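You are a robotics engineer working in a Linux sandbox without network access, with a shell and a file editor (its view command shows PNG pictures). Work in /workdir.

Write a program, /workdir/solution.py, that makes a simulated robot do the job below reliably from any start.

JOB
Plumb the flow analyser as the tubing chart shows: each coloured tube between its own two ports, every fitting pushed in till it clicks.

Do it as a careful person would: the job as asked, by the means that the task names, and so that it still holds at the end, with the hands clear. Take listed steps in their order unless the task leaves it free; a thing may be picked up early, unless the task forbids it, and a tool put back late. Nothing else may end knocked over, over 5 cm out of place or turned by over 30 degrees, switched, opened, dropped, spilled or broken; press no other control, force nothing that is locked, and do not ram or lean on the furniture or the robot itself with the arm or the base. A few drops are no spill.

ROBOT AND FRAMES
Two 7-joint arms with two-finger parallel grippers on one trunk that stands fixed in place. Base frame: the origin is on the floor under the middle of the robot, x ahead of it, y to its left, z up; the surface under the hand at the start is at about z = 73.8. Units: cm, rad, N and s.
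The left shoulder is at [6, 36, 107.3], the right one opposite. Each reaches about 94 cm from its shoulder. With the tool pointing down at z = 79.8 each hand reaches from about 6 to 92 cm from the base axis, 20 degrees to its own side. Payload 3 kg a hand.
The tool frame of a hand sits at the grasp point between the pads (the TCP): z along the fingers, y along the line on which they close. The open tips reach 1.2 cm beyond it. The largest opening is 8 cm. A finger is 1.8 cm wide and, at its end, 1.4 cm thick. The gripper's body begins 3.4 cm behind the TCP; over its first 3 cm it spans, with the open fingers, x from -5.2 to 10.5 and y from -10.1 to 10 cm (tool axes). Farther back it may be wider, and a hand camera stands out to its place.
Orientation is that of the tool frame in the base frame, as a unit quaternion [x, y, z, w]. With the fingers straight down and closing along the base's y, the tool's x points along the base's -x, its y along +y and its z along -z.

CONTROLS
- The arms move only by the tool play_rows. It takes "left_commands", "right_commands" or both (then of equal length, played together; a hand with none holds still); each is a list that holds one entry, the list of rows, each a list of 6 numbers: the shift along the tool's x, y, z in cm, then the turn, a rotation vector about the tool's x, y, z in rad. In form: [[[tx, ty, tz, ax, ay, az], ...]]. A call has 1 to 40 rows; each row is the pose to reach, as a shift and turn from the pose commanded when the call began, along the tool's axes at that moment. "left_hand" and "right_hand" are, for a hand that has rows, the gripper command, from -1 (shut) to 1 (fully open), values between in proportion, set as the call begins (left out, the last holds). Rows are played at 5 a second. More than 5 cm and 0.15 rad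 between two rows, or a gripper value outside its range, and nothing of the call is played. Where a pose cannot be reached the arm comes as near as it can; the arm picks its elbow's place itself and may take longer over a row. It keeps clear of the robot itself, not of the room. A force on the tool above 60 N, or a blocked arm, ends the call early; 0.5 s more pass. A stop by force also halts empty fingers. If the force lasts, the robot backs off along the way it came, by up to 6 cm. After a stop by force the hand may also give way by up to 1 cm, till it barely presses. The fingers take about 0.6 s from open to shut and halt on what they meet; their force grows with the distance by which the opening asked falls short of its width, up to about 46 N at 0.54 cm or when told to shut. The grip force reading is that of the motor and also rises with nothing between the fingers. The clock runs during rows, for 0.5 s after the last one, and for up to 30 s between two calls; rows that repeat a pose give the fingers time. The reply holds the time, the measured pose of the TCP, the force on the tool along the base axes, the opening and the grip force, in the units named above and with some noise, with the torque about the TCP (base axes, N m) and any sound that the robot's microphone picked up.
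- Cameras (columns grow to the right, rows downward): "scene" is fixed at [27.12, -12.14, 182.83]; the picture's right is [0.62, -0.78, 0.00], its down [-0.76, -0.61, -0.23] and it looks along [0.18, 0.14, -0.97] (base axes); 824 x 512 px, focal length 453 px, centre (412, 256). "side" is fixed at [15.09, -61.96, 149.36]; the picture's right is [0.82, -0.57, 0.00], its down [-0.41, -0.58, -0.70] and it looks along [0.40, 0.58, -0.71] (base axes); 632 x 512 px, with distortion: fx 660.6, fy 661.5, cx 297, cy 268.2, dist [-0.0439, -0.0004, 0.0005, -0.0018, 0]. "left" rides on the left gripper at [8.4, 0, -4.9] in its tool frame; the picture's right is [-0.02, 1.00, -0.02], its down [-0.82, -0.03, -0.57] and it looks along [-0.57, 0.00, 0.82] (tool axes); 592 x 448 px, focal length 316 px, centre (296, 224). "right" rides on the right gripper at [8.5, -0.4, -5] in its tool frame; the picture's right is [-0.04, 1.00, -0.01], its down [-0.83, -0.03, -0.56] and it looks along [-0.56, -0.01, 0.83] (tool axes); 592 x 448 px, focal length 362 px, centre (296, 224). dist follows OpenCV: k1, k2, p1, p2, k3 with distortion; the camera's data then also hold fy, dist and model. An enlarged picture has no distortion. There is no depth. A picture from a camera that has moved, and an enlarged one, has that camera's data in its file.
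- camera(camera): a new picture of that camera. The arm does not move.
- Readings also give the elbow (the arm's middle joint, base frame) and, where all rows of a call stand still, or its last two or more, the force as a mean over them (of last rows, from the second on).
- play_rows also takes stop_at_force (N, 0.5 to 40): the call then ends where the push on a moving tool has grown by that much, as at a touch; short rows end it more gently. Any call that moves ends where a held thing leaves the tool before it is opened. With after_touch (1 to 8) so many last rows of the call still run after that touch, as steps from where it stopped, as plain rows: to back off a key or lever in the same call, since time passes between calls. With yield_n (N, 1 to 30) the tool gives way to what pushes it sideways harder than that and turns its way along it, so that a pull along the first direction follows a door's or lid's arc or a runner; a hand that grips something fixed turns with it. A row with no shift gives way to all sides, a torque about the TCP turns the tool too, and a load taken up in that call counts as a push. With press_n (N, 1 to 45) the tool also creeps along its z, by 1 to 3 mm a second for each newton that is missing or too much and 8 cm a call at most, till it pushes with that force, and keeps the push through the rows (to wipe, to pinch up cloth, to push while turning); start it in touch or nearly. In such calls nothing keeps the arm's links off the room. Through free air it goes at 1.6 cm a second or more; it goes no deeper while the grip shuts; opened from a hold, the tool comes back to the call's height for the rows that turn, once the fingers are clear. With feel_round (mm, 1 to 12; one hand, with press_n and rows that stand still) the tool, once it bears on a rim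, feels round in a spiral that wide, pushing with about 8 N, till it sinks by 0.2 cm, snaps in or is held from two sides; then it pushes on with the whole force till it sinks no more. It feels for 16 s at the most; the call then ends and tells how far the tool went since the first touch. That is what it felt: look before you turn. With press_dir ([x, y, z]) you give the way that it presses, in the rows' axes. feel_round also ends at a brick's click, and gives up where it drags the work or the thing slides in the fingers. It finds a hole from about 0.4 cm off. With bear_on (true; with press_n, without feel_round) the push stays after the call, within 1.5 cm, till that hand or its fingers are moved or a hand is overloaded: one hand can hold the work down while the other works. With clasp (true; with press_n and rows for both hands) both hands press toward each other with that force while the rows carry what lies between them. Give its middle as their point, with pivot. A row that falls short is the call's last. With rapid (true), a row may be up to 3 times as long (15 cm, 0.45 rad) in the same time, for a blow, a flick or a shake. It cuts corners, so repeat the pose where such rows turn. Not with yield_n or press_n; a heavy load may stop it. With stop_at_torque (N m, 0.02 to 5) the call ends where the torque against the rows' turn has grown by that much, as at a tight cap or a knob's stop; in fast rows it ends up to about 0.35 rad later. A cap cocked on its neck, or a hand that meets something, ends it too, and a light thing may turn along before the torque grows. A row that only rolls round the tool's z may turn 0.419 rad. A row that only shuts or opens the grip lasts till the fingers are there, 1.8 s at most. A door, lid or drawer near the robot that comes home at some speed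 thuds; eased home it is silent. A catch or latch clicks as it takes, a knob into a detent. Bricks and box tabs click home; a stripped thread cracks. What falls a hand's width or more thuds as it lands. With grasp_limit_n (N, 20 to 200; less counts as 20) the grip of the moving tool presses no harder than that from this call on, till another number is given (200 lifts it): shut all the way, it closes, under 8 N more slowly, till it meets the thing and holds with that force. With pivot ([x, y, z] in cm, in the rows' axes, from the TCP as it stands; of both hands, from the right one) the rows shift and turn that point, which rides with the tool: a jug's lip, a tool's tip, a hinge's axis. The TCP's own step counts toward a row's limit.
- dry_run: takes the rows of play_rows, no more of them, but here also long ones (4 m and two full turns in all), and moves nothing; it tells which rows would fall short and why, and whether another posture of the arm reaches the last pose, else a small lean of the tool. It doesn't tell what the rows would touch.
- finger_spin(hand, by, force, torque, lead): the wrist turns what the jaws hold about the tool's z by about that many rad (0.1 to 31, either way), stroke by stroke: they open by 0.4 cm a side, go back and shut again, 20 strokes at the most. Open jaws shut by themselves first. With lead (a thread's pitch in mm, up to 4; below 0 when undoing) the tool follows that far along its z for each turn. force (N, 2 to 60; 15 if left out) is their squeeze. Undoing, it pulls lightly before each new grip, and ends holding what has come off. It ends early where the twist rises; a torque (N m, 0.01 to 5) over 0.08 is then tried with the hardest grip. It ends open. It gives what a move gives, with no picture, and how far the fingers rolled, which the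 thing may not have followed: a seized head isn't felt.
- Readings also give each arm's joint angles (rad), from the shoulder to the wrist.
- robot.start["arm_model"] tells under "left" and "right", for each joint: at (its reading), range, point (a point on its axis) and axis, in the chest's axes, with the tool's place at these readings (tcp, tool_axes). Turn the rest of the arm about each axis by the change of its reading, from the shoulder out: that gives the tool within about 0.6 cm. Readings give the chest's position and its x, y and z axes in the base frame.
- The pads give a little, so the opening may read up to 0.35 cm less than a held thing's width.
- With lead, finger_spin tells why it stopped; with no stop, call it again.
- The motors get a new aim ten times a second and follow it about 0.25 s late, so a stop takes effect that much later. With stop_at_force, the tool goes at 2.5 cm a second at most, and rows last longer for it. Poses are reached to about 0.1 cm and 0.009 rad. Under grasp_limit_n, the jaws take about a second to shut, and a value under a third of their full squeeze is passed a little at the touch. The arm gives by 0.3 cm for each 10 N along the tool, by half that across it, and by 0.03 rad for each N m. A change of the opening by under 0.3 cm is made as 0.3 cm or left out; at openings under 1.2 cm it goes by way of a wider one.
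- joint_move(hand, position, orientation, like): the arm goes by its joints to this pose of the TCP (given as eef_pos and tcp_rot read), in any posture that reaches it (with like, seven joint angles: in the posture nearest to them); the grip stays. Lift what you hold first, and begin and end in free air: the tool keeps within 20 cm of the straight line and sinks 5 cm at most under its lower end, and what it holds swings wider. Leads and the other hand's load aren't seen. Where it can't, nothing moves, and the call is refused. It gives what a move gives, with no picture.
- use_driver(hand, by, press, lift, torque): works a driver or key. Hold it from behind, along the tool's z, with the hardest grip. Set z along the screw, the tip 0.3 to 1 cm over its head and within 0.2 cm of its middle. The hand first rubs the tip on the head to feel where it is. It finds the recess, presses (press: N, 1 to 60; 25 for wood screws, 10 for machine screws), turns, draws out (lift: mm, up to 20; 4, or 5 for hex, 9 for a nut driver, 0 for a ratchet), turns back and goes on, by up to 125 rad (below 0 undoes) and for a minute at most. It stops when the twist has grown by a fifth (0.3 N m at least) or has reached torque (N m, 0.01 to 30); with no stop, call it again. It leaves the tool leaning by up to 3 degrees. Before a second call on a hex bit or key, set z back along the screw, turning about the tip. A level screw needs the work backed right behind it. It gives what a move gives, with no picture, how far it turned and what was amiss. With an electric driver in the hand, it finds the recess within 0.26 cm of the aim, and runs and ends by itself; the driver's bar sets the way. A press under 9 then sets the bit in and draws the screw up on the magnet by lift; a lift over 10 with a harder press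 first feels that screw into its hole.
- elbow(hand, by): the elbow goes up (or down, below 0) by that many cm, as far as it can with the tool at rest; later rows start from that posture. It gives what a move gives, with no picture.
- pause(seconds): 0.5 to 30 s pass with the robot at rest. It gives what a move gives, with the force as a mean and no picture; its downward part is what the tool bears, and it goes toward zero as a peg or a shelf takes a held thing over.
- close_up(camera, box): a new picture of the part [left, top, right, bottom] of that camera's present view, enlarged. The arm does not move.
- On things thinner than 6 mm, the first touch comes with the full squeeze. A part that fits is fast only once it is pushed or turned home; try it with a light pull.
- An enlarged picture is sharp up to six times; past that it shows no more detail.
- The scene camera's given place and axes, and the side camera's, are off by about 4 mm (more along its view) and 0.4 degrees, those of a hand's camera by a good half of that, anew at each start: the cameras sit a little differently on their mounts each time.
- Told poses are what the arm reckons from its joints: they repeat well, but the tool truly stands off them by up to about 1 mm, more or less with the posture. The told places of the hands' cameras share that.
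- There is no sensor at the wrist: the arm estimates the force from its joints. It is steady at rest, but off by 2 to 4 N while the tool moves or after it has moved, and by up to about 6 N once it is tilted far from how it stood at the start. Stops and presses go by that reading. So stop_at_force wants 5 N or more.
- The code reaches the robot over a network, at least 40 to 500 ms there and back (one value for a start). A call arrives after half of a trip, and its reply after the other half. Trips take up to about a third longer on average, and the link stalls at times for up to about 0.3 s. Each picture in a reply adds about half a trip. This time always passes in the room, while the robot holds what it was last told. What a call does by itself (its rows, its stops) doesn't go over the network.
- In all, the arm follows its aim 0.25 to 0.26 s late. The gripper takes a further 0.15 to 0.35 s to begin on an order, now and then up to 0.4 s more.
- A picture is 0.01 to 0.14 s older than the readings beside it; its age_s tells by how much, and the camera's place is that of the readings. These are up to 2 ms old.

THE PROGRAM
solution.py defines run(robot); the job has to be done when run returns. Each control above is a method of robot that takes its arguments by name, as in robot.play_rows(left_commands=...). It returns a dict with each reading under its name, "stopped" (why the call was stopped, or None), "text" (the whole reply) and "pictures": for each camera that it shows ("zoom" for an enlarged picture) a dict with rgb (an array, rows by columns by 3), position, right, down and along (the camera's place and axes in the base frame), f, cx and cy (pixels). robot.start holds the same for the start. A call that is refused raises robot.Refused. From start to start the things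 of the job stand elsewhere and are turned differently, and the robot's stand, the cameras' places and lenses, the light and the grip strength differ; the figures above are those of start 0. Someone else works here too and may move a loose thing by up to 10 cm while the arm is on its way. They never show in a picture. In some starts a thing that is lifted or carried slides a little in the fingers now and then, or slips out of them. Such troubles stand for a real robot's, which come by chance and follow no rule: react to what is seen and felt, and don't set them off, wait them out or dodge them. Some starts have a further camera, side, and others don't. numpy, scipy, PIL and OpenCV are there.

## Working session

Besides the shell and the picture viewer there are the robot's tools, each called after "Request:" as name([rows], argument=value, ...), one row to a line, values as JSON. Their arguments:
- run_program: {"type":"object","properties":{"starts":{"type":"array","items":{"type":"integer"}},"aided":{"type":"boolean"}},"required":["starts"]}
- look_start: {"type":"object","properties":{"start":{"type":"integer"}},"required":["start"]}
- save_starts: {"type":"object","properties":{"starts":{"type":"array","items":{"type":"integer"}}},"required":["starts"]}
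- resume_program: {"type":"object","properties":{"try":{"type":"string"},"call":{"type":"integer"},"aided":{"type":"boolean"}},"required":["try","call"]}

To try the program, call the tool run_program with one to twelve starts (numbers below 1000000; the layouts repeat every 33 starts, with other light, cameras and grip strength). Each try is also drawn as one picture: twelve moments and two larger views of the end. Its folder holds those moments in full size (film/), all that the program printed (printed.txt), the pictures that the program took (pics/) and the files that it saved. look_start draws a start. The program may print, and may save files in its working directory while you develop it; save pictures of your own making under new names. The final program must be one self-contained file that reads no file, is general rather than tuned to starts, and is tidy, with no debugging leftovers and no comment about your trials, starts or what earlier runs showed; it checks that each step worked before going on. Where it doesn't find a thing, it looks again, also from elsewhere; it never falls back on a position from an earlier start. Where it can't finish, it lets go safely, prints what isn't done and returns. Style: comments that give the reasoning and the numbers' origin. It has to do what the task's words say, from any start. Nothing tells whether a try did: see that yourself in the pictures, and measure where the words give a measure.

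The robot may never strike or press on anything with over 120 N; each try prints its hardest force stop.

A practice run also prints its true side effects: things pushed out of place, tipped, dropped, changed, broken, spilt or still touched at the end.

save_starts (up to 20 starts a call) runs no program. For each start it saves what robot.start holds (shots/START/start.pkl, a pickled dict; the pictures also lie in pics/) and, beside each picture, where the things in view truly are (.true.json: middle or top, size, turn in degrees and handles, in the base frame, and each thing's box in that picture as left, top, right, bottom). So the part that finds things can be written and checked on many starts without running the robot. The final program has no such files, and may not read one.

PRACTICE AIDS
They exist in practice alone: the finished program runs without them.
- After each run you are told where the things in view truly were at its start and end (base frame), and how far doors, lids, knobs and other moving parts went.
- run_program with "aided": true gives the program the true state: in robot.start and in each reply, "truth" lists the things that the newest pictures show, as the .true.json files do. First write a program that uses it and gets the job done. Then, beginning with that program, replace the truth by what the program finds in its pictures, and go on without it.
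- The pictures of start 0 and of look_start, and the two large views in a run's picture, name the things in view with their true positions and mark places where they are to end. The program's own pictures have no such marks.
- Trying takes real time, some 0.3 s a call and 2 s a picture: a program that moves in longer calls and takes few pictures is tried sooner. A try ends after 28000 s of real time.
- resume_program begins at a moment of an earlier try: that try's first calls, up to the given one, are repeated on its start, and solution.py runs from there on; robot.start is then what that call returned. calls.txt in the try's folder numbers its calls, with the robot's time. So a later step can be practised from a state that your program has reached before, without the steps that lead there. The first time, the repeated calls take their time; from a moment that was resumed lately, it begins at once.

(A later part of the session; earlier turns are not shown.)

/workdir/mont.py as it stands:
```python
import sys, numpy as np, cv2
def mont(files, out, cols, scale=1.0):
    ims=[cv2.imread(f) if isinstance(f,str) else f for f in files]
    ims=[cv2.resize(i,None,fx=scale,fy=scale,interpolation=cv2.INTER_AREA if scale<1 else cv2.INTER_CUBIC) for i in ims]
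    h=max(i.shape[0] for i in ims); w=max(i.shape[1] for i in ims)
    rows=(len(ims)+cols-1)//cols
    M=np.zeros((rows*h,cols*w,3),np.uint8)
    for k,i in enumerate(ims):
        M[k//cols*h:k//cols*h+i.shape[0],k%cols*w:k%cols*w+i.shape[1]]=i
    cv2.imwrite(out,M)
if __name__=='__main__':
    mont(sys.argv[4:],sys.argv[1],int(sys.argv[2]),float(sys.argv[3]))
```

View /workdir/my/a.png

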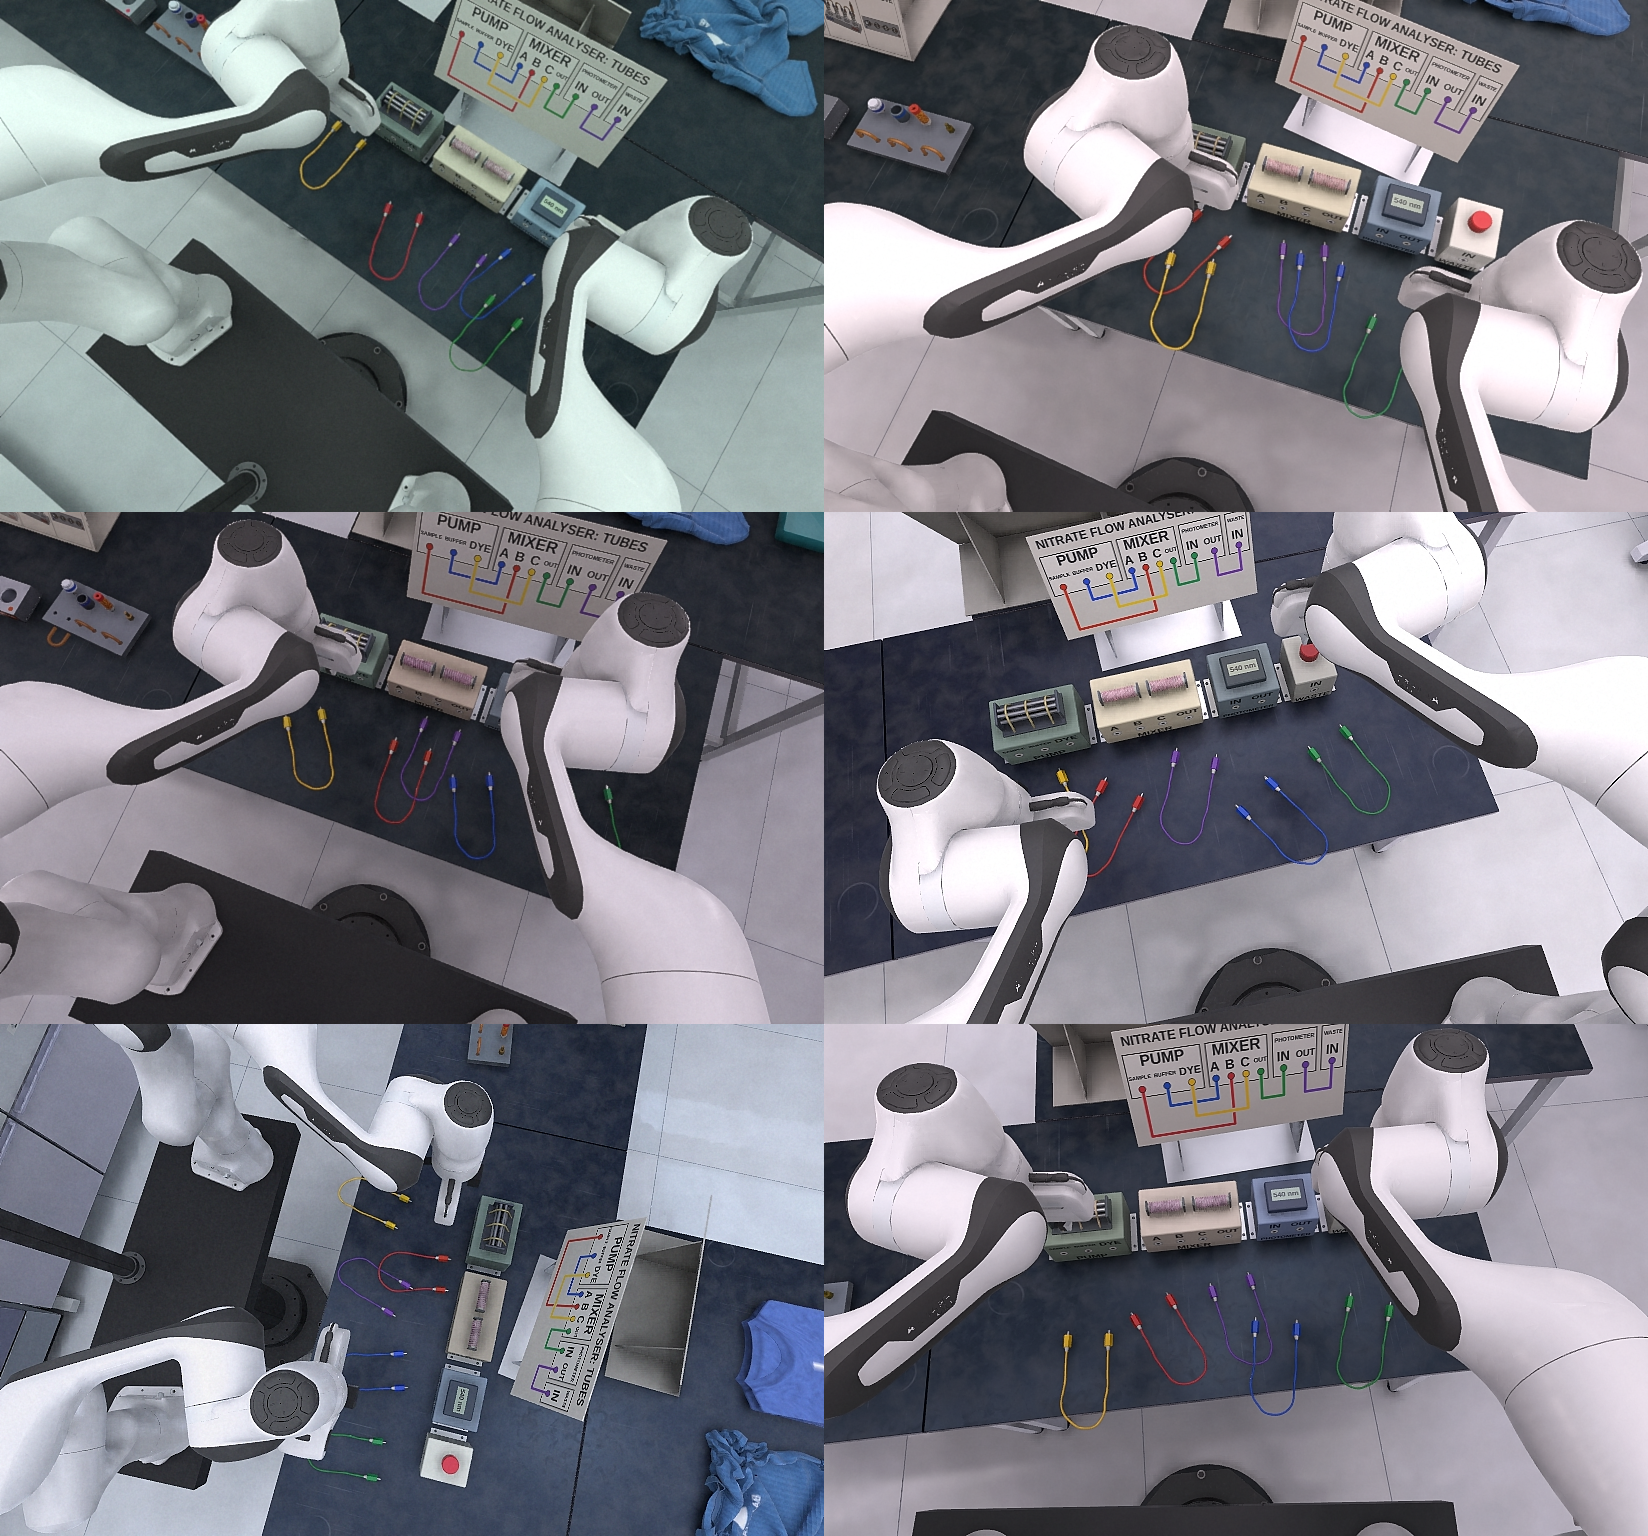

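View /workdir/my/b.png

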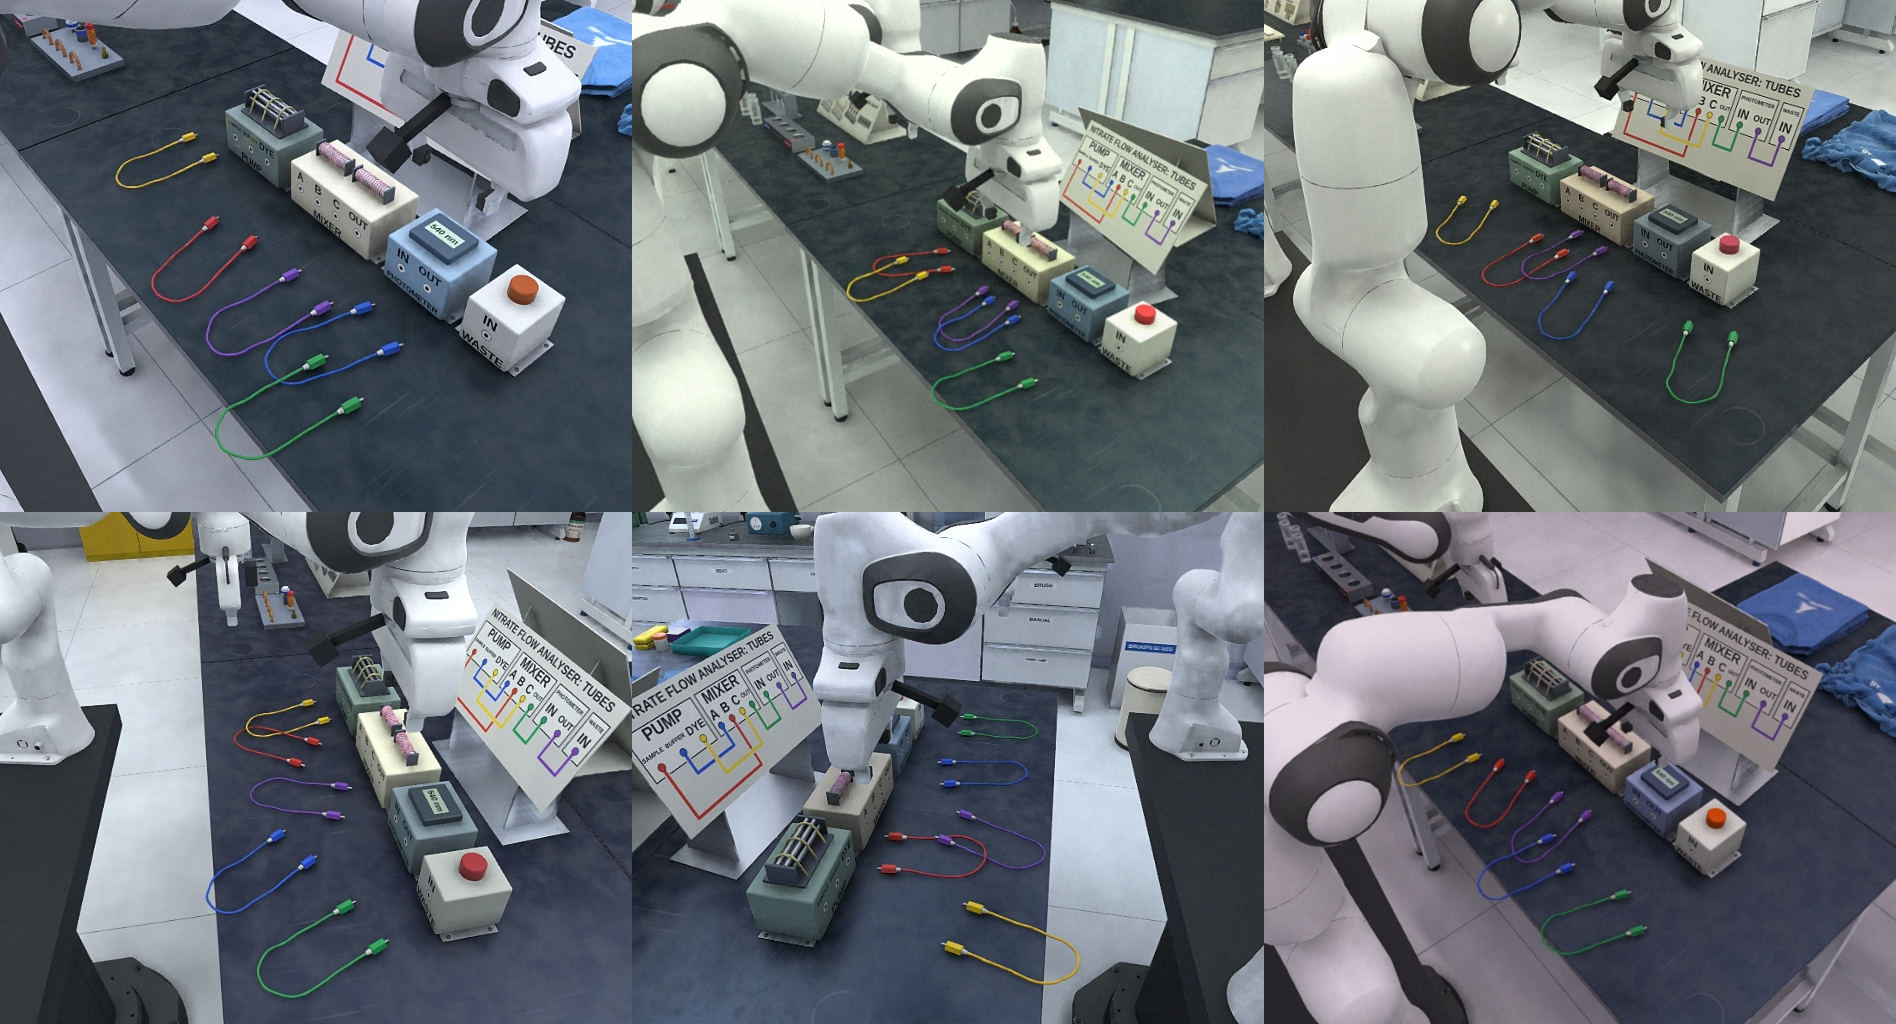

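View /workdir/my/c.png

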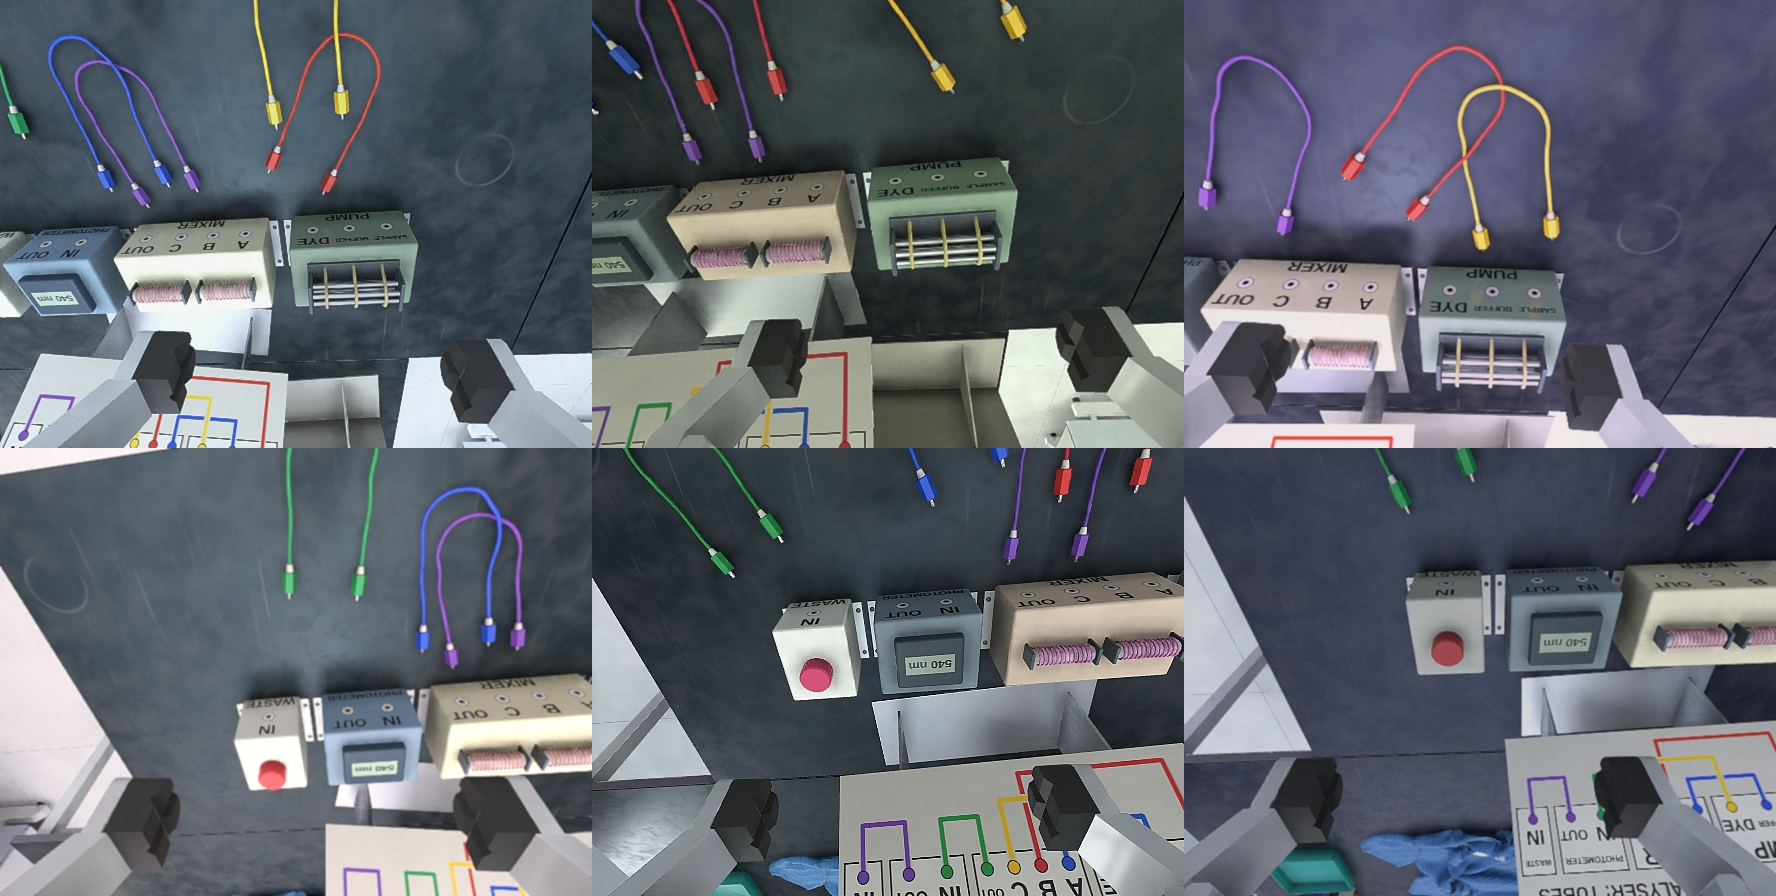

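```bash
cd /workdir; python3 mont.py my/a.png 3 0.75 shots/{6,7,8,9,10,11,12,13,14,15,16,17,18,19}/pics/000_scene.png; python3 - <<'E'
import json,pickle
for s in range(20):
    T={}
    for c in ['scene','side','left','right']:
        try: d=json.load(open(f'shots/{s}/pics/000_{c}.true.json'))
        except: continue
        for t in d['things']:
            if 'fitting' in t['name']: T[(t['name'][:3],tuple(t['centre']))]=t
            elif 'tube' not in t['name']: print(t)
    d=pickle.load(open(f'shots/{s}/start.pkl','rb'))
    print(s,d['left_eef_pos'],d['right_eef_pos'],d['chest position'],[ (round(d['pictures'][c]['f']),d['pictures'][c]['rgb'].shape[:2]) for c in ['left','right','scene']], list(T.values())[0]['size'])
    print('   ',' '.join(f"{k[0]}{k[1][0]:.0f},{k[1][1]:.0f},{k[1][2]:.1f}/{t['yaw']+90:.0f}" for k,t in sorted(T.items())))
E
```

```text
0 [51.73, 25.37, 112.42] [57.87, -28.49, 110.16] [-0.01, 0.01, 107.3] [(316, (448, 592)), (362, (448, 592)), (453, (512, 824))] [1.6, 1.4, 4.2]
    blu60,-22,74.5/-12 blu62,-14,74.5/-12 gre49,-26,74.5/-3 gre50,-18,74.6/-3 pur56,-10,74.5/0 pur56,-2,74.5/0 red52,16,74.5/20 red55,8,74.5/20 yel62,33,74.5/-1 yel62,41,74.5/-1
1 [59.54, 17.08, 110.08] [56.97, -26.73, 108.37] [-0.01, -0.01, 107.31] [(321, (448, 592)), (327, (448, 592)), (549, (512, 824))] [1.7, 1.4, 4.3]
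    blu70,-3,74.1/16 blu71,-12,74.1/8 gre62,-29,74.1/-3 gre63,-21,74.1/-3 pur70,1,74.1/16 pur73,-7,74.1/19 red67,12,74.1/-22 red71,20,74.1/-22 yel60,21,74.1/9 yel61,13,74.1/9
{'name': 'tubing chart', 'centre': [95.2, -7.0, 90.8], 'size': [45.3, 16.2, 34.9], 'yaw': -86.0, 'tilt': 0, 'foot_top_z': [73.3, 108.2], 'box': [407, 0, 667, 155]}
{'name': 'tubing chart', 'centre': [95.2, -7.0, 90.8], 'size': [45.3, 16.2, 34.9], 'yaw': -86.0, 'tilt': 0, 'foot_top_z': [73.3, 108.2], 'box': [347, 55, 552, 244]}
{'name': 'tubing chart', 'centre': [95.2, -7.0, 90.8], 'size': [45.3, 16.2, 34.9], 'yaw': -86.0, 'tilt': 0, 'foot_top_z': [73.3, 108.2], 'box': [0, 271, 282, 448]}
{'name': 'tubing chart', 'centre': [95.2, -7.0, 90.8], 'size': [45.3, 16.2, 34.9], 'yaw': -86.0, 'tilt': 0, 'foot_top_z': [73.3, 108.2], 'box': [246, 231, 592, 448]}
2 [58.1, 21.78, 108.19] [62.16, -20.72, 111.55] [0.01, 0.01, 107.31] [(336, (448, 592)), (329, (448, 592)), (479, (512, 824))] [1.7, 1.4, 4.2]
    blu54,-9,74.1/24 blu58,-16,74.1/24 gre60,-35,74.1/27 gre64,-43,74.1/27 pur65,-6,74.1/-2 pur65,2,74.1/-2 red58,7,74.1/2 red58,-1,74.1/2 yel54,33,74.1/34 yel59,26,74.1/34
3 [46.81, 31.43, 104.11] [65.54, -16.49, 112.49] [-0.0, -0.0, 107.3] [(373, (448, 592)), (336, (448, 592)), (533, (512, 824))] [1.7, 1.4, 4.3]
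    blu51,-0,74.1/34 blu56,-7,74.1/34 gre61,-17,74.1/24 gre64,-25,74.1/24 pur62,4,74.1/-21 pur65,11,74.1/-21 red57,20,74.1/-35 red62,27,74.2/-34 yel63,43,74.1/15 yel66,35,74.1/15
{'name': 'tubing chart', 'centre': [93.6, 7.6, 90.1], 'size': [41.1, 14.7, 31.6], 'yaw': -100.0, 'tilt': 0, 'foot_top_z': [74.3, 106.0], 'box': [498, 193, 647, 397]}
{'name': 'tubing chart', 'centre': [93.6, 7.6, 90.1], 'size': [41.1, 14.7, 31.6], 'yaw': -100.0, 'tilt': 0, 'foot_top_z': [74.3, 106.0], 'box': [-28, 110, 194, 369]}
{'name': 'tubing chart', 'centre': [93.6, 7.6, 90.1], 'size': [41.1, 14.7, 31.6], 'yaw': -100.0, 'tilt': 0, 'foot_top_z': [74.3, 106.0], 'box': [0, 295, 313, 448]}
{'name': 'tubing chart', 'centre': [93.6, 7.6, 90.1], 'size': [41.1, 14.7, 31.6], 'yaw': -100.0, 'tilt': 0, 'foot_top_z': [74.3, 106.0], 'box': [326, 316, 586, 448]}
4 [62.49, 26.99, 103.89] [49.21, -16.3, 111.14] [-0.02, -0.01, 107.3] [(309, (448, 592)), (315, (448, 592)), (442, (512, 824))] [1.6, 1.4, 4.2]
    blu58,-8,75.0/14 blu60,-16,75.0/14 gre57,-29,75.0/3 gre58,-38,75.0/3 pur53,2,75.0/-20 pur56,10,75.0/-20 red64,19,75.0/6 red65,10,75.0/6 yel49,25,75.0/-15 yel51,33,75.0/-15
5 [55.94, 19.07, 111.65] [60.08, -30.6, 110.94] [-0.0, 0.01, 107.29] [(369, (448, 592)), (306, (448, 592)), (521, (512, 824))] [1.7, 1.4, 4.3]
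    blu50,-22,74.0/-5 blu50,-14,74.1/-4 gre53,-42,74.0/-15 gre55,-34,74.0/-15 pur58,-5,74.0/17 pur60,-13,74.0/17 red52,11,74.0/30 red56,4,74.0/30 yel48,25,74.0/1 yel48,16,74.0/1
6 [57.08, 39.93, 112.77] [63.48, -12.39, 104.95] [-0.01, 0.0, 107.31] [(315, (448, 592)), (326, (448, 592)), (523, (512, 824))] [1.6, 1.4, 4.1]
    blu63,-1,74.3/17 blu66,-9,74.3/17 gre67,-27,74.3/-30 gre71,-19,74.3/-30 pur65,4,74.3/-16 pur67,12,74.3/-16 red70,32,74.3/5 red71,24,74.3/5 yel58,33,74.3/5 yel59,25,74.3/6
{'name': 'tubing chart', 'centre': [88.2, -8.0, 89.0], 'size': [41.0, 14.7, 31.6], 'yaw': -94.0, 'tilt': 0, 'foot_top_z': [73.2, 104.8], 'box': [89, 6, 281, 260]}
{'name': 'tubing chart', 'centre': [88.2, -8.0, 89.0], 'size': [41.0, 14.7, 31.6], 'yaw': -94.0, 'tilt': 0, 'foot_top_z': [73.2, 104.8], 'box': [-21, 123, 144, 410]}
{'name': 'tubing chart', 'centre': [88.2, -8.0, 89.0], 'size': [41.0, 14.7, 31.6], 'yaw': -94.0, 'tilt': 0, 'foot_top_z': [73.2, 104.8], 'box': [0, 308, 225, 448]}
{'name': 'tubing chart', 'centre': [88.2, -8.0, 89.0], 'size': [41.0, 14.7, 31.6], 'yaw': -94.0, 'tilt': 0, 'foot_top_z': [73.2, 104.8], 'box': [150, 223, 592, 448]}
7 [49.73, 26.65, 107.69] [65.69, -17.48, 102.74] [-0.0, 0.0, 107.29] [(320, (448, 592)), (374, (448, 592)), (498, (512, 824))] [1.7, 1.5, 4.3]
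    blu50,-18,74.0/-11 blu52,-9,74.0/-14 gre58,-26,74.0/-19 gre61,-18,74.0/-19 pur52,-3,74.0/-25 pur56,4,74.0/-25 red59,12,74.0/-8 red59,19,74.0/-18 yel63,34,74.0/19 yel66,26,74.0/19
8 [61.56, 27.34, 108.81] [53.53, -19.35, 103.1] [0.01, 0.0, 107.32] [(371, (448, 592)), (313, (448, 592)), (458, (512, 824))] [1.7, 1.4, 4.3]
    blu68,-22,74.9/-3 blu68,-14,74.9/-3 gre67,-30,74.9/23 gre70,-38,74.9/23 pur67,-8,74.9/-3 pur68,0,74.9/-3 red58,8,74.9/-6 red58,16,74.9/-6 yel68,36,74.9/-18 yel71,44,74.9/-18
9 [40.86, 3.83, 107.39] [54.35, -35.99, 111.51] [-0.01, 0.02, 107.3] [(380, (448, 592)), (372, (448, 592)), (457, (512, 824))] [1.6, 1.4, 4.1]
    blu59,-26,74.4/-38 blu64,-20,74.4/-38 gre50,-50,74.4/-29 gre54,-43,74.4/-29 pur56,-15,74.4/-6 pur57,-7,74.4/-6 red55,3,74.4/-18 red58,11,74.4/-18 yel64,11,74.4/-12 yel66,20,74.4/-12
10 [61.08, 30.99, 107.65] [57.21, -24.61, 110.69] [-0.01, -0.01, 107.29] [(330, (448, 592)), (359, (448, 592)), (376, (512, 824))] [1.6, 1.4, 4.0]
    blu63,-18,74.4/19 blu66,-26,74.4/19 gre49,-28,74.4/21 gre52,-36,74.4/21 pur61,-2,74.4/11 pur63,-10,74.4/11 red59,20,74.5/25 red62,12,74.4/23 yel64,30,74.4/20 yel68,22,74.4/23
11 [57.23, 20.37, 108.52] [58.34, -25.41, 104.1] [0.01, -0.01, 107.31] [(366, (448, 592)), (330, (448, 592)), (564, (512, 824))] [1.6, 1.4, 4.0]
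    blu55,-11,74.1/33 blu60,-18,74.1/33 gre63,-38,74.1/-23 gre66,-30,74.1/-23 pur65,-6,74.1/-3 pur65,3,74.1/-2 red66,-1,74.1/-3 red67,8,74.1/-3 yel59,28,74.1/-14 yel61,36,74.1/-14
12 [59.13, 15.56, 107.87] [48.03, -37.45, 103.97] [-0.02, 0.0, 107.3] [(338, (448, 592)), (318, (448, 592)), (502, (512, 824))] [1.7, 1.5, 4.3]
    blu57,-38,75.5/-10 blu58,-30,75.5/-10 gre44,-45,75.5/-41 gre50,-38,75.5/-41 pur63,-26,75.5/-3 pur63,-18,75.5/-3 red64,3,75.5/9 red65,-6,75.5/9 yel58,15,75.5/-12 yel60,23,75.5/-12
13 [54.48, 22.94, 107.08] [51.15, -19.91, 102.6] [0.02, -0.0, 107.29] [(377, (448, 592)), (333, (448, 592)), (499, (512, 824))] [1.7, 1.5, 4.3]
    blu48,3,74.1/29 blu52,-5,74.1/29 gre55,-12,74.1/30 gre59,-19,74.1/30 pur64,4,74.1/0 pur64,-4,74.1/0 red54,23,74.1/18 red57,15,74.1/18 yel63,38,74.1/-6 yel64,46,74.1/-6
14 [51.84, 18.79, 113.07] [50.31, -24.34, 105.3] [-0.01, 0.0, 107.29] [(336, (448, 592)), (362, (448, 592)), (511, (512, 824))] [1.6, 1.4, 4.0]
    blu55,-30,74.6/-18 blu58,-22,74.6/-18 gre57,-43,74.6/-43 gre62,-37,74.6/-43 pur62,-4,74.6/-21 pur65,4,74.6/-21 red55,10,74.6/11 red56,2,74.6/12 yel60,24,74.6/15 yel62,16,74.6/15
15 [50.23, 12.72, 112.36] [48.53, -27.87, 109.19] [0.0, -0.02, 107.29] [(365, (448, 592)), (362, (448, 592)), (346, (512, 824))] [1.7, 1.4, 4.3]
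    blu74,-16,75.2/14 blu76,-24,75.2/14 gre78,-40,75.2/2 gre79,-49,75.2/2 pur70,-1,75.2/23 pur73,-8,75.2/23 red65,12,75.2/28 red69,4,75.2/28 yel68,18,75.2/-21 yel71,26,75.2/-21
{'name': 'tubing chart', 'centre': [97.2, -8.8, 89.2], 'size': [41.9, 15.0, 32.3], 'yaw': -82.0, 'tilt': 0, 'foot_top_z': [73.1, 105.4], 'box': [91, 219, 311, 470]}
{'name': 'tubing chart', 'centre': [97.2, -8.8, 89.2], 'size': [41.9, 15.0, 32.3], 'yaw': -82.0, 'tilt': 0, 'foot_top_z': [73.1, 105.4], 'box': [401, 157, 533, 340]}
{'name': 'tubing chart', 'centre': [97.2, -8.8, 89.2], 'size': [41.9, 15.0, 32.3], 'yaw': -82.0, 'tilt': 0, 'foot_top_z': [73.1, 105.4], 'box': [0, 326, 230, 448]}
{'name': 'tubing chart', 'centre': [97.2, -8.8, 89.2], 'size': [41.9, 15.0, 32.3], 'yaw': -82.0, 'tilt': 0, 'foot_top_z': [73.1, 105.4], 'box': [214, 309, 592, 448]}
16 [60.58, 24.5, 103.14] [62.0, -21.03, 103.02] [-0.0, -0.02, 107.3] [(301, (448, 592)), (354, (448, 592)), (515, (512, 824))] [1.6, 1.4, 4.1]
    blu58,-10,73.8/18 blu61,-18,73.8/18 gre72,-27,73.8/3 gre73,-36,73.8/3 pur66,-7,73.8/-12 pur68,1,73.8/-12 red60,17,73.8/20 red62,9,73.8/20 yel51,23,73.8/-25 yel55,31,73.8/-25
17 [48.45, 33.03, 107.3] [52.05, -15.54, 105.82] [-0.01, 0.01, 107.29] [(376, (448, 592)), (344, (448, 592)), (510, (512, 824))] [1.7, 1.5, 4.3]
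    blu64,-6,74.4/-3 blu65,2,74.4/-3 gre66,-19,74.4/2 gre66,-27,74.4/2 pur61,15,74.4/6 pur62,6,74.4/6 red60,19,74.4/14 red64,11,74.4/15 yel60,44,74.4/-33 yel65,50,74.4/-33
18 [48.14, 25.51, 108.24] [50.59, -13.83, 106.92] [-0.0, 0.02, 107.3] [(324, (448, 592)), (379, (448, 592)), (559, (512, 824))] [1.7, 1.4, 4.3]
    blu65,-13,74.9/12 blu66,-22,74.9/12 gre50,-25,74.9/18 gre52,-33,74.9/19 pur63,2,74.9/-14 pur65,10,74.9/-14 red52,11,75.0/14 red54,3,74.9/14 yel57,21,74.9/-8 yel58,29,74.9/-8
19 [59.58, 15.25, 111.79] [47.38, -23.16, 110.86] [-0.0, -0.01, 107.31] [(369, (448, 592)), (303, (448, 592)), (470, (512, 824))] [1.6, 1.4, 4.1]
    blu54,-21,73.7/-8 blu55,-13,73.7/-8 gre59,-31,73.7/-8 gre60,-22,73.7/-8 pur62,-7,73.7/-6 pur62,2,73.7/-6 red65,8,73.7/-9 red66,16,73.7/-9 yel58,19,73.7/-11 yel60,27,73.7/-11
```

View /workdir/my/a.png

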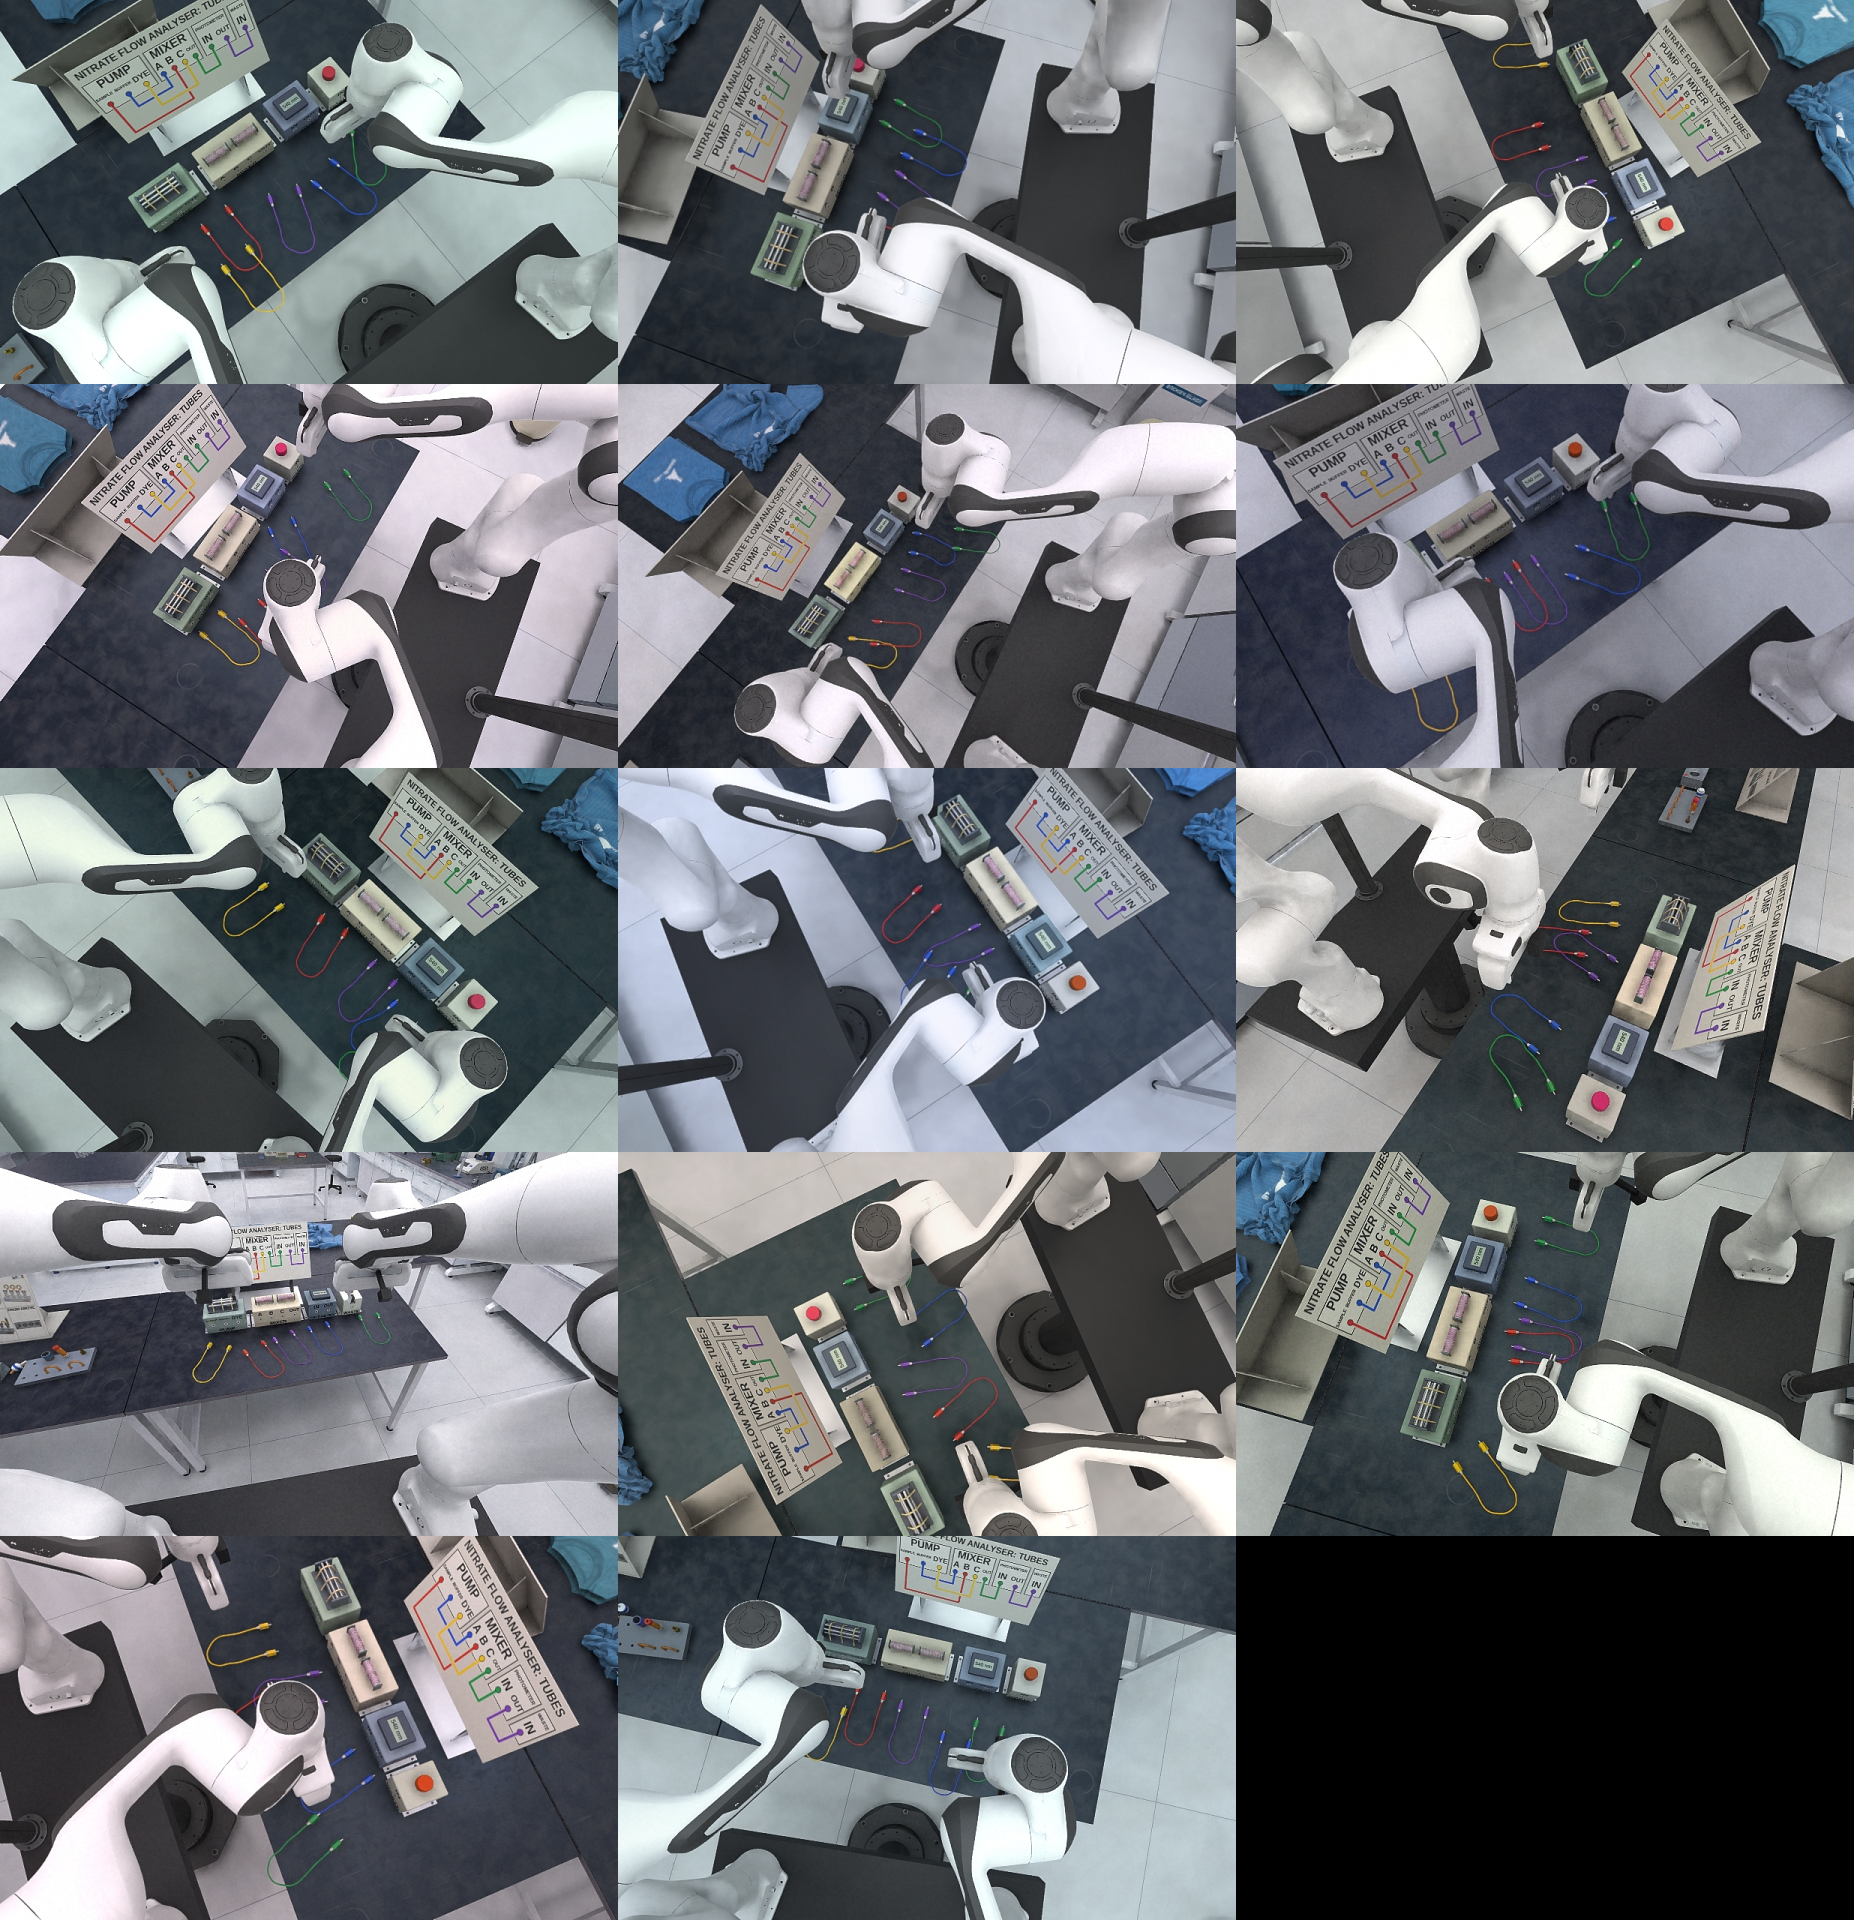

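```bash
cd /workdir; cat > lib0.py <<'E'
import numpy as np, cv2, pickle, time
from scipy.spatial.transform import Rotation as Rot

def pose(r, h):
    return np.array(r[h+'_eef_pos'],float), Rot.from_quat(r[h+'_tcp_rot']).as_matrix()
def tool(yaw, tilt, flip=False):
    R = Rot.from_euler('z', yaw, degrees=True).as_matrix() @ Rot.from_euler('y', -tilt, degrees=True).as_matrix() @ np.diag([-1.,1,-1])
    if flip: R = R @ np.diag([-1.,-1,1])
    return R
class B:
    def __init__(s, robot):
        s.r=robot; s.last=robot.start; s.n=0; s.log=[]
        s.cmd={h:pose(robot.start,h) for h in ('left','right')}
    def go(s,h,p,R=None,grip=None,step=3.,astep=.12,hold=0,**kw):
        p=np.array(p,float)
        while True:
            p0,R0=s.cmd[h]
            if R is None: R=R0
            d=R0.T@(p-p0); a=Rot.from_matrix(R0.T@R).as_rotvec()
            n=max(1,int(np.ceil(max(np.linalg.norm(d)/step,np.linalg.norm(a)/astep))))
            m=min(n,40-hold)
            rows=[list(np.r_[d,a]*(i+1)/n) for i in range(m)]
            rows+= [rows[-1]]*hold
            k={h+'_commands':[rows]}
            if grip is not None: k[h+'_hand']=grip/4-1
            r=s.last=s.r.play_rows(**k,**kw)
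            if r['stopped']:
                print('STOP',r['stopped']); s.cmd[h]=pose(r,h); return r
            e=np.array(rows[-1]); s.cmd[h]=(p0+R0@e[:3],R0@Rot.from_rotvec(e[3:]).as_matrix())
            if m==n:
                pm,Rm=pose(r,h)
                print(h,'t',r['t'],'at',pm,'err',np.round(pm-p,2),np.round(Rot.from_matrix(Rm@R.T).as_rotvec(),3),'F',r[h+'_force'],'op',r[h+'_opening'],r[h+'_grip_force'])
                return r
    def pic(s,c,box=None,name=None):
        r=s.r.camera(camera=c) if box is None else s.r.close_up(camera=c,box=box)
        P=list(r['pictures'].values())[0]
        s.log.append(dict(name=name,cam=c,P=P,r={k:v for k,v in r.items() if k!='pictures'},last={k:v for k,v in s.last.items() if k!='pictures'}))
        return r
    def save(s): pickle.dump(s.log,open('log.pkl','wb'))
E
cat lib0.py > solution.py; cat >> solution.py <<'E'
def run(robot):
    b=B(robot)
    print([a for a in dir(robot) if not a.startswith('_')])
    r=b.pic('side',[370,30,610,230]); print(r['text'], r.keys(), {k:v for k,v in r['pictures']['zoom'].items() if k!='rgb'}, r['pictures']['zoom']['rgb'].shape)
    r=b.go('right',[58,-20,88],tool(0,25)); print(r['text'],r.keys(),r['pictures'].keys())
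    r=b.pic('right'); print(r['text'])
    b.pic('right',[200,150,400,300])
    b.go('left',[55,22,88],tool(0,25))
    b.pic('left'); b.pic('left',[200,150,400,300])
    b.pic('side')
    b.go('left',[61.7,32.6,80],tool(0,0),grip=3)
    b.pic('left'); b.pic('left',[200,150,400,300])
    b.go('left',[55,22,95],tool(-90,50))
    b.go('right',[55,-12,92],tool(0,0),grip=1.6)
    b.pic('left');
    b.go('right',[55,-12,92],tool(90,0),grip=1.6)
    b.pic('left');
    b.pic('right')
    b.save()
E
```

```text
(no output)
```

Request:
run_program(starts=[0], aided=true)

```text
start 0: the program ran to its end; ended at 16 s after 17 calls; force stops 0; side effects: none; picture: runs/002_start0/film.png
truly, at the start (base frame, cm): red analyser tube middle [44.0, 8.5, 74.1]; red tube fitting middle [52.4, 16.0, 74.5], turned -70.0 degrees; red tube fitting middle [55.2, 8.1, 74.5], turned -70.0 degrees; blue analyser tube middle [50.4, -16.1, 74.1]; blue tube fitting middle [61.5, -14.1, 74.5], turned -102.0 degrees; blue tube fitting middle [59.8, -22.3, 74.5], turned -102.0 degrees; yellow analyser tube middle [51.3, 36.9, 74.1]; yellow tube fitting middle [61.7, 41.0, 74.5], turned -91.0 degrees; yellow tube fitting middle [61.7, 32.6, 74.5], turned -91.0 degrees; green analyser tube middle [39.1, -21.6, 74.1]; green tube fitting middle [49.7, -18.0, 74.6], turned -93.0 degrees; green tube fitting middle [49.3, -26.4, 74.5], turned -93.0 degrees; purple analyser tube middle [46.0, -6.3, 74.1]; purple tube fitting middle [56.5, -2.1, 74.5], turned -90.0 degrees; purple tube fitting middle [56.4, -10.5, 74.5], turned -90.0 degrees
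truly, at the end (base frame, cm): red analyser tube middle [44.0, 8.5, 74.1]; red tube fitting middle [52.4, 16.0, 74.5], turned -70.0 degrees; red tube fitting middle [55.2, 8.1, 74.5], turned -70.0 degrees; blue analyser tube middle [50.4, -16.1, 74.1]; blue tube fitting middle [61.5, -14.1, 74.5], turned -102.0 degrees; blue tube fitting middle [59.8, -22.3, 74.5], turned -102.0 degrees; yellow analyser tube middle [51.3, 36.9, 74.1]; yellow tube fitting middle [61.7, 32.6, 74.5], turned -91.0 degrees; green analyser tube middle [39.1, -21.6, 74.1]; green tube fitting middle [49.7, -18.0, 74.6], turned -93.0 degrees; green tube fitting middle [49.3, -26.4, 74.5], turned -93.0 degrees; purple analyser tube middle [46.0, -6.3, 74.1]; purple tube fitting middle [56.5, -2.1, 74.5], turned -90.0 degrees; purple tube fitting middle [56.4, -10.5, 74.5], turned -90.0 degrees; tubing chart middle [90.6, 4.1, 90.9], turned -84.0 degrees
['Refused', 'start']
2.50 times; it has an f, cx and cy of its own dict_keys(['stopped', 'text', '2.50 times; it has an f, cx and cy of its own', 'truth', 'pictures']) {'position': array([ 15.09, -61.96, 149.36]), 'right': array([ 0.8194, -0.5732,  0.    ]), 'down': array([-0.4083, -0.5837, -0.7018]), 'along': array([ 0.4023,  0.5751, -0.7123]), 'f': 1651.6, 'cx': -174.6, 'cy': 606.1, 'age_s': 0.024} (511, 632, 3)
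right t 2.3 at [ 58.02 -20.04  88.02] err [ 0.02 -0.04  0.02] [ 0.    -0.003 -0.002] F [-1.4, -0.2, 0.5] op 8.0 0.1
t: 2.3
left_eef_pos: [51.71, 25.34, 112.43]
left_tcp_rot: [0.0, 1.0, 0.0, 0.0]
left_force: [0.1, -1.0, -0.5]
left_moment: [0.07, -0.03, -0.03]
left_opening: 8.0
left_grip_force: 0.0
left_joint angles: [0.134, -0.272, 0.087, 2.229, 0.026, 1.185, 0.209]
left_elbow: [5.31, 35.39, 139.9]
right_eef_pos: [58.02, -20.04, 88.02]
right_tcp_rot: [0.001, 0.976, 0.0, 0.218]
right_force: [-1.4, -0.2, 0.5]
right_moment: [0.01, -0.08, 0.15]
right_opening: 8.0
right_grip_force: 0.1
right_joint angles: [0.384, 0.26, -0.187, 2.423, -0.911, 0.054, 1.119]
right_elbow: [21.38, -31.41, 135.7]
right joints allow a turn about the tool's z of: [2.618, -5.061]
chest position: [-0.03, 0.0, 107.3]
chest axes: [[1.0, 0.0, 0.0001], [0.0, 1.0, 0.0001], [-0.0001, -0.0001, 1.0]] dict_keys(['stopped', 'text', 't', 'left_eef_pos', 'left_tcp_rot', 'left_force', 'left_moment', 'left_opening', 'left_grip_force', 'left_joint angles', 'left_elbow', 'right_eef_pos', 'right_tcp_rot', 'right_force', 'right_moment', 'right_opening', 'right_grip_force', 'right_joint angles', 'right_elbow', "right joints allow a turn about the tool's z of", 'chest position', 'chest axes', 'truth', 'pictures']) dict_keys([])
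taken
left t 5.1 at [54.98 21.96 87.95] err [-0.02 -0.04 -0.05] [-0.002  0.001 -0.   ] F [1.3, 0.4, 1.8] op 8.0 0.0
left t 7.0 at [61.67 32.57 80.01] err [-0.03 -0.03  0.01] [-0.002  0.004 -0.002] F [0.8, 0.3, -0.2] op 2.95 0.0
left t 10.8 at [55.   22.01 95.04] err [0.   0.01 0.04] [ 0.003 -0.003 -0.   ] F [-3.2, 0.8, 0.0] op 2.95 0.0
right t 12.1 at [ 54.97 -11.97  92.  ] err [-0.03  0.03  0.  ] [-0.004  0.004  0.002] F [-0.1, 0.0, -1.3] op 1.55 0.0
right t 15.6 at [ 55.04 -12.04  92.03] err [ 0.04 -0.04  0.03] [-0.001  0.004  0.   ] F [-1.7, -1.5, 0.2] op 1.55 0.1
```

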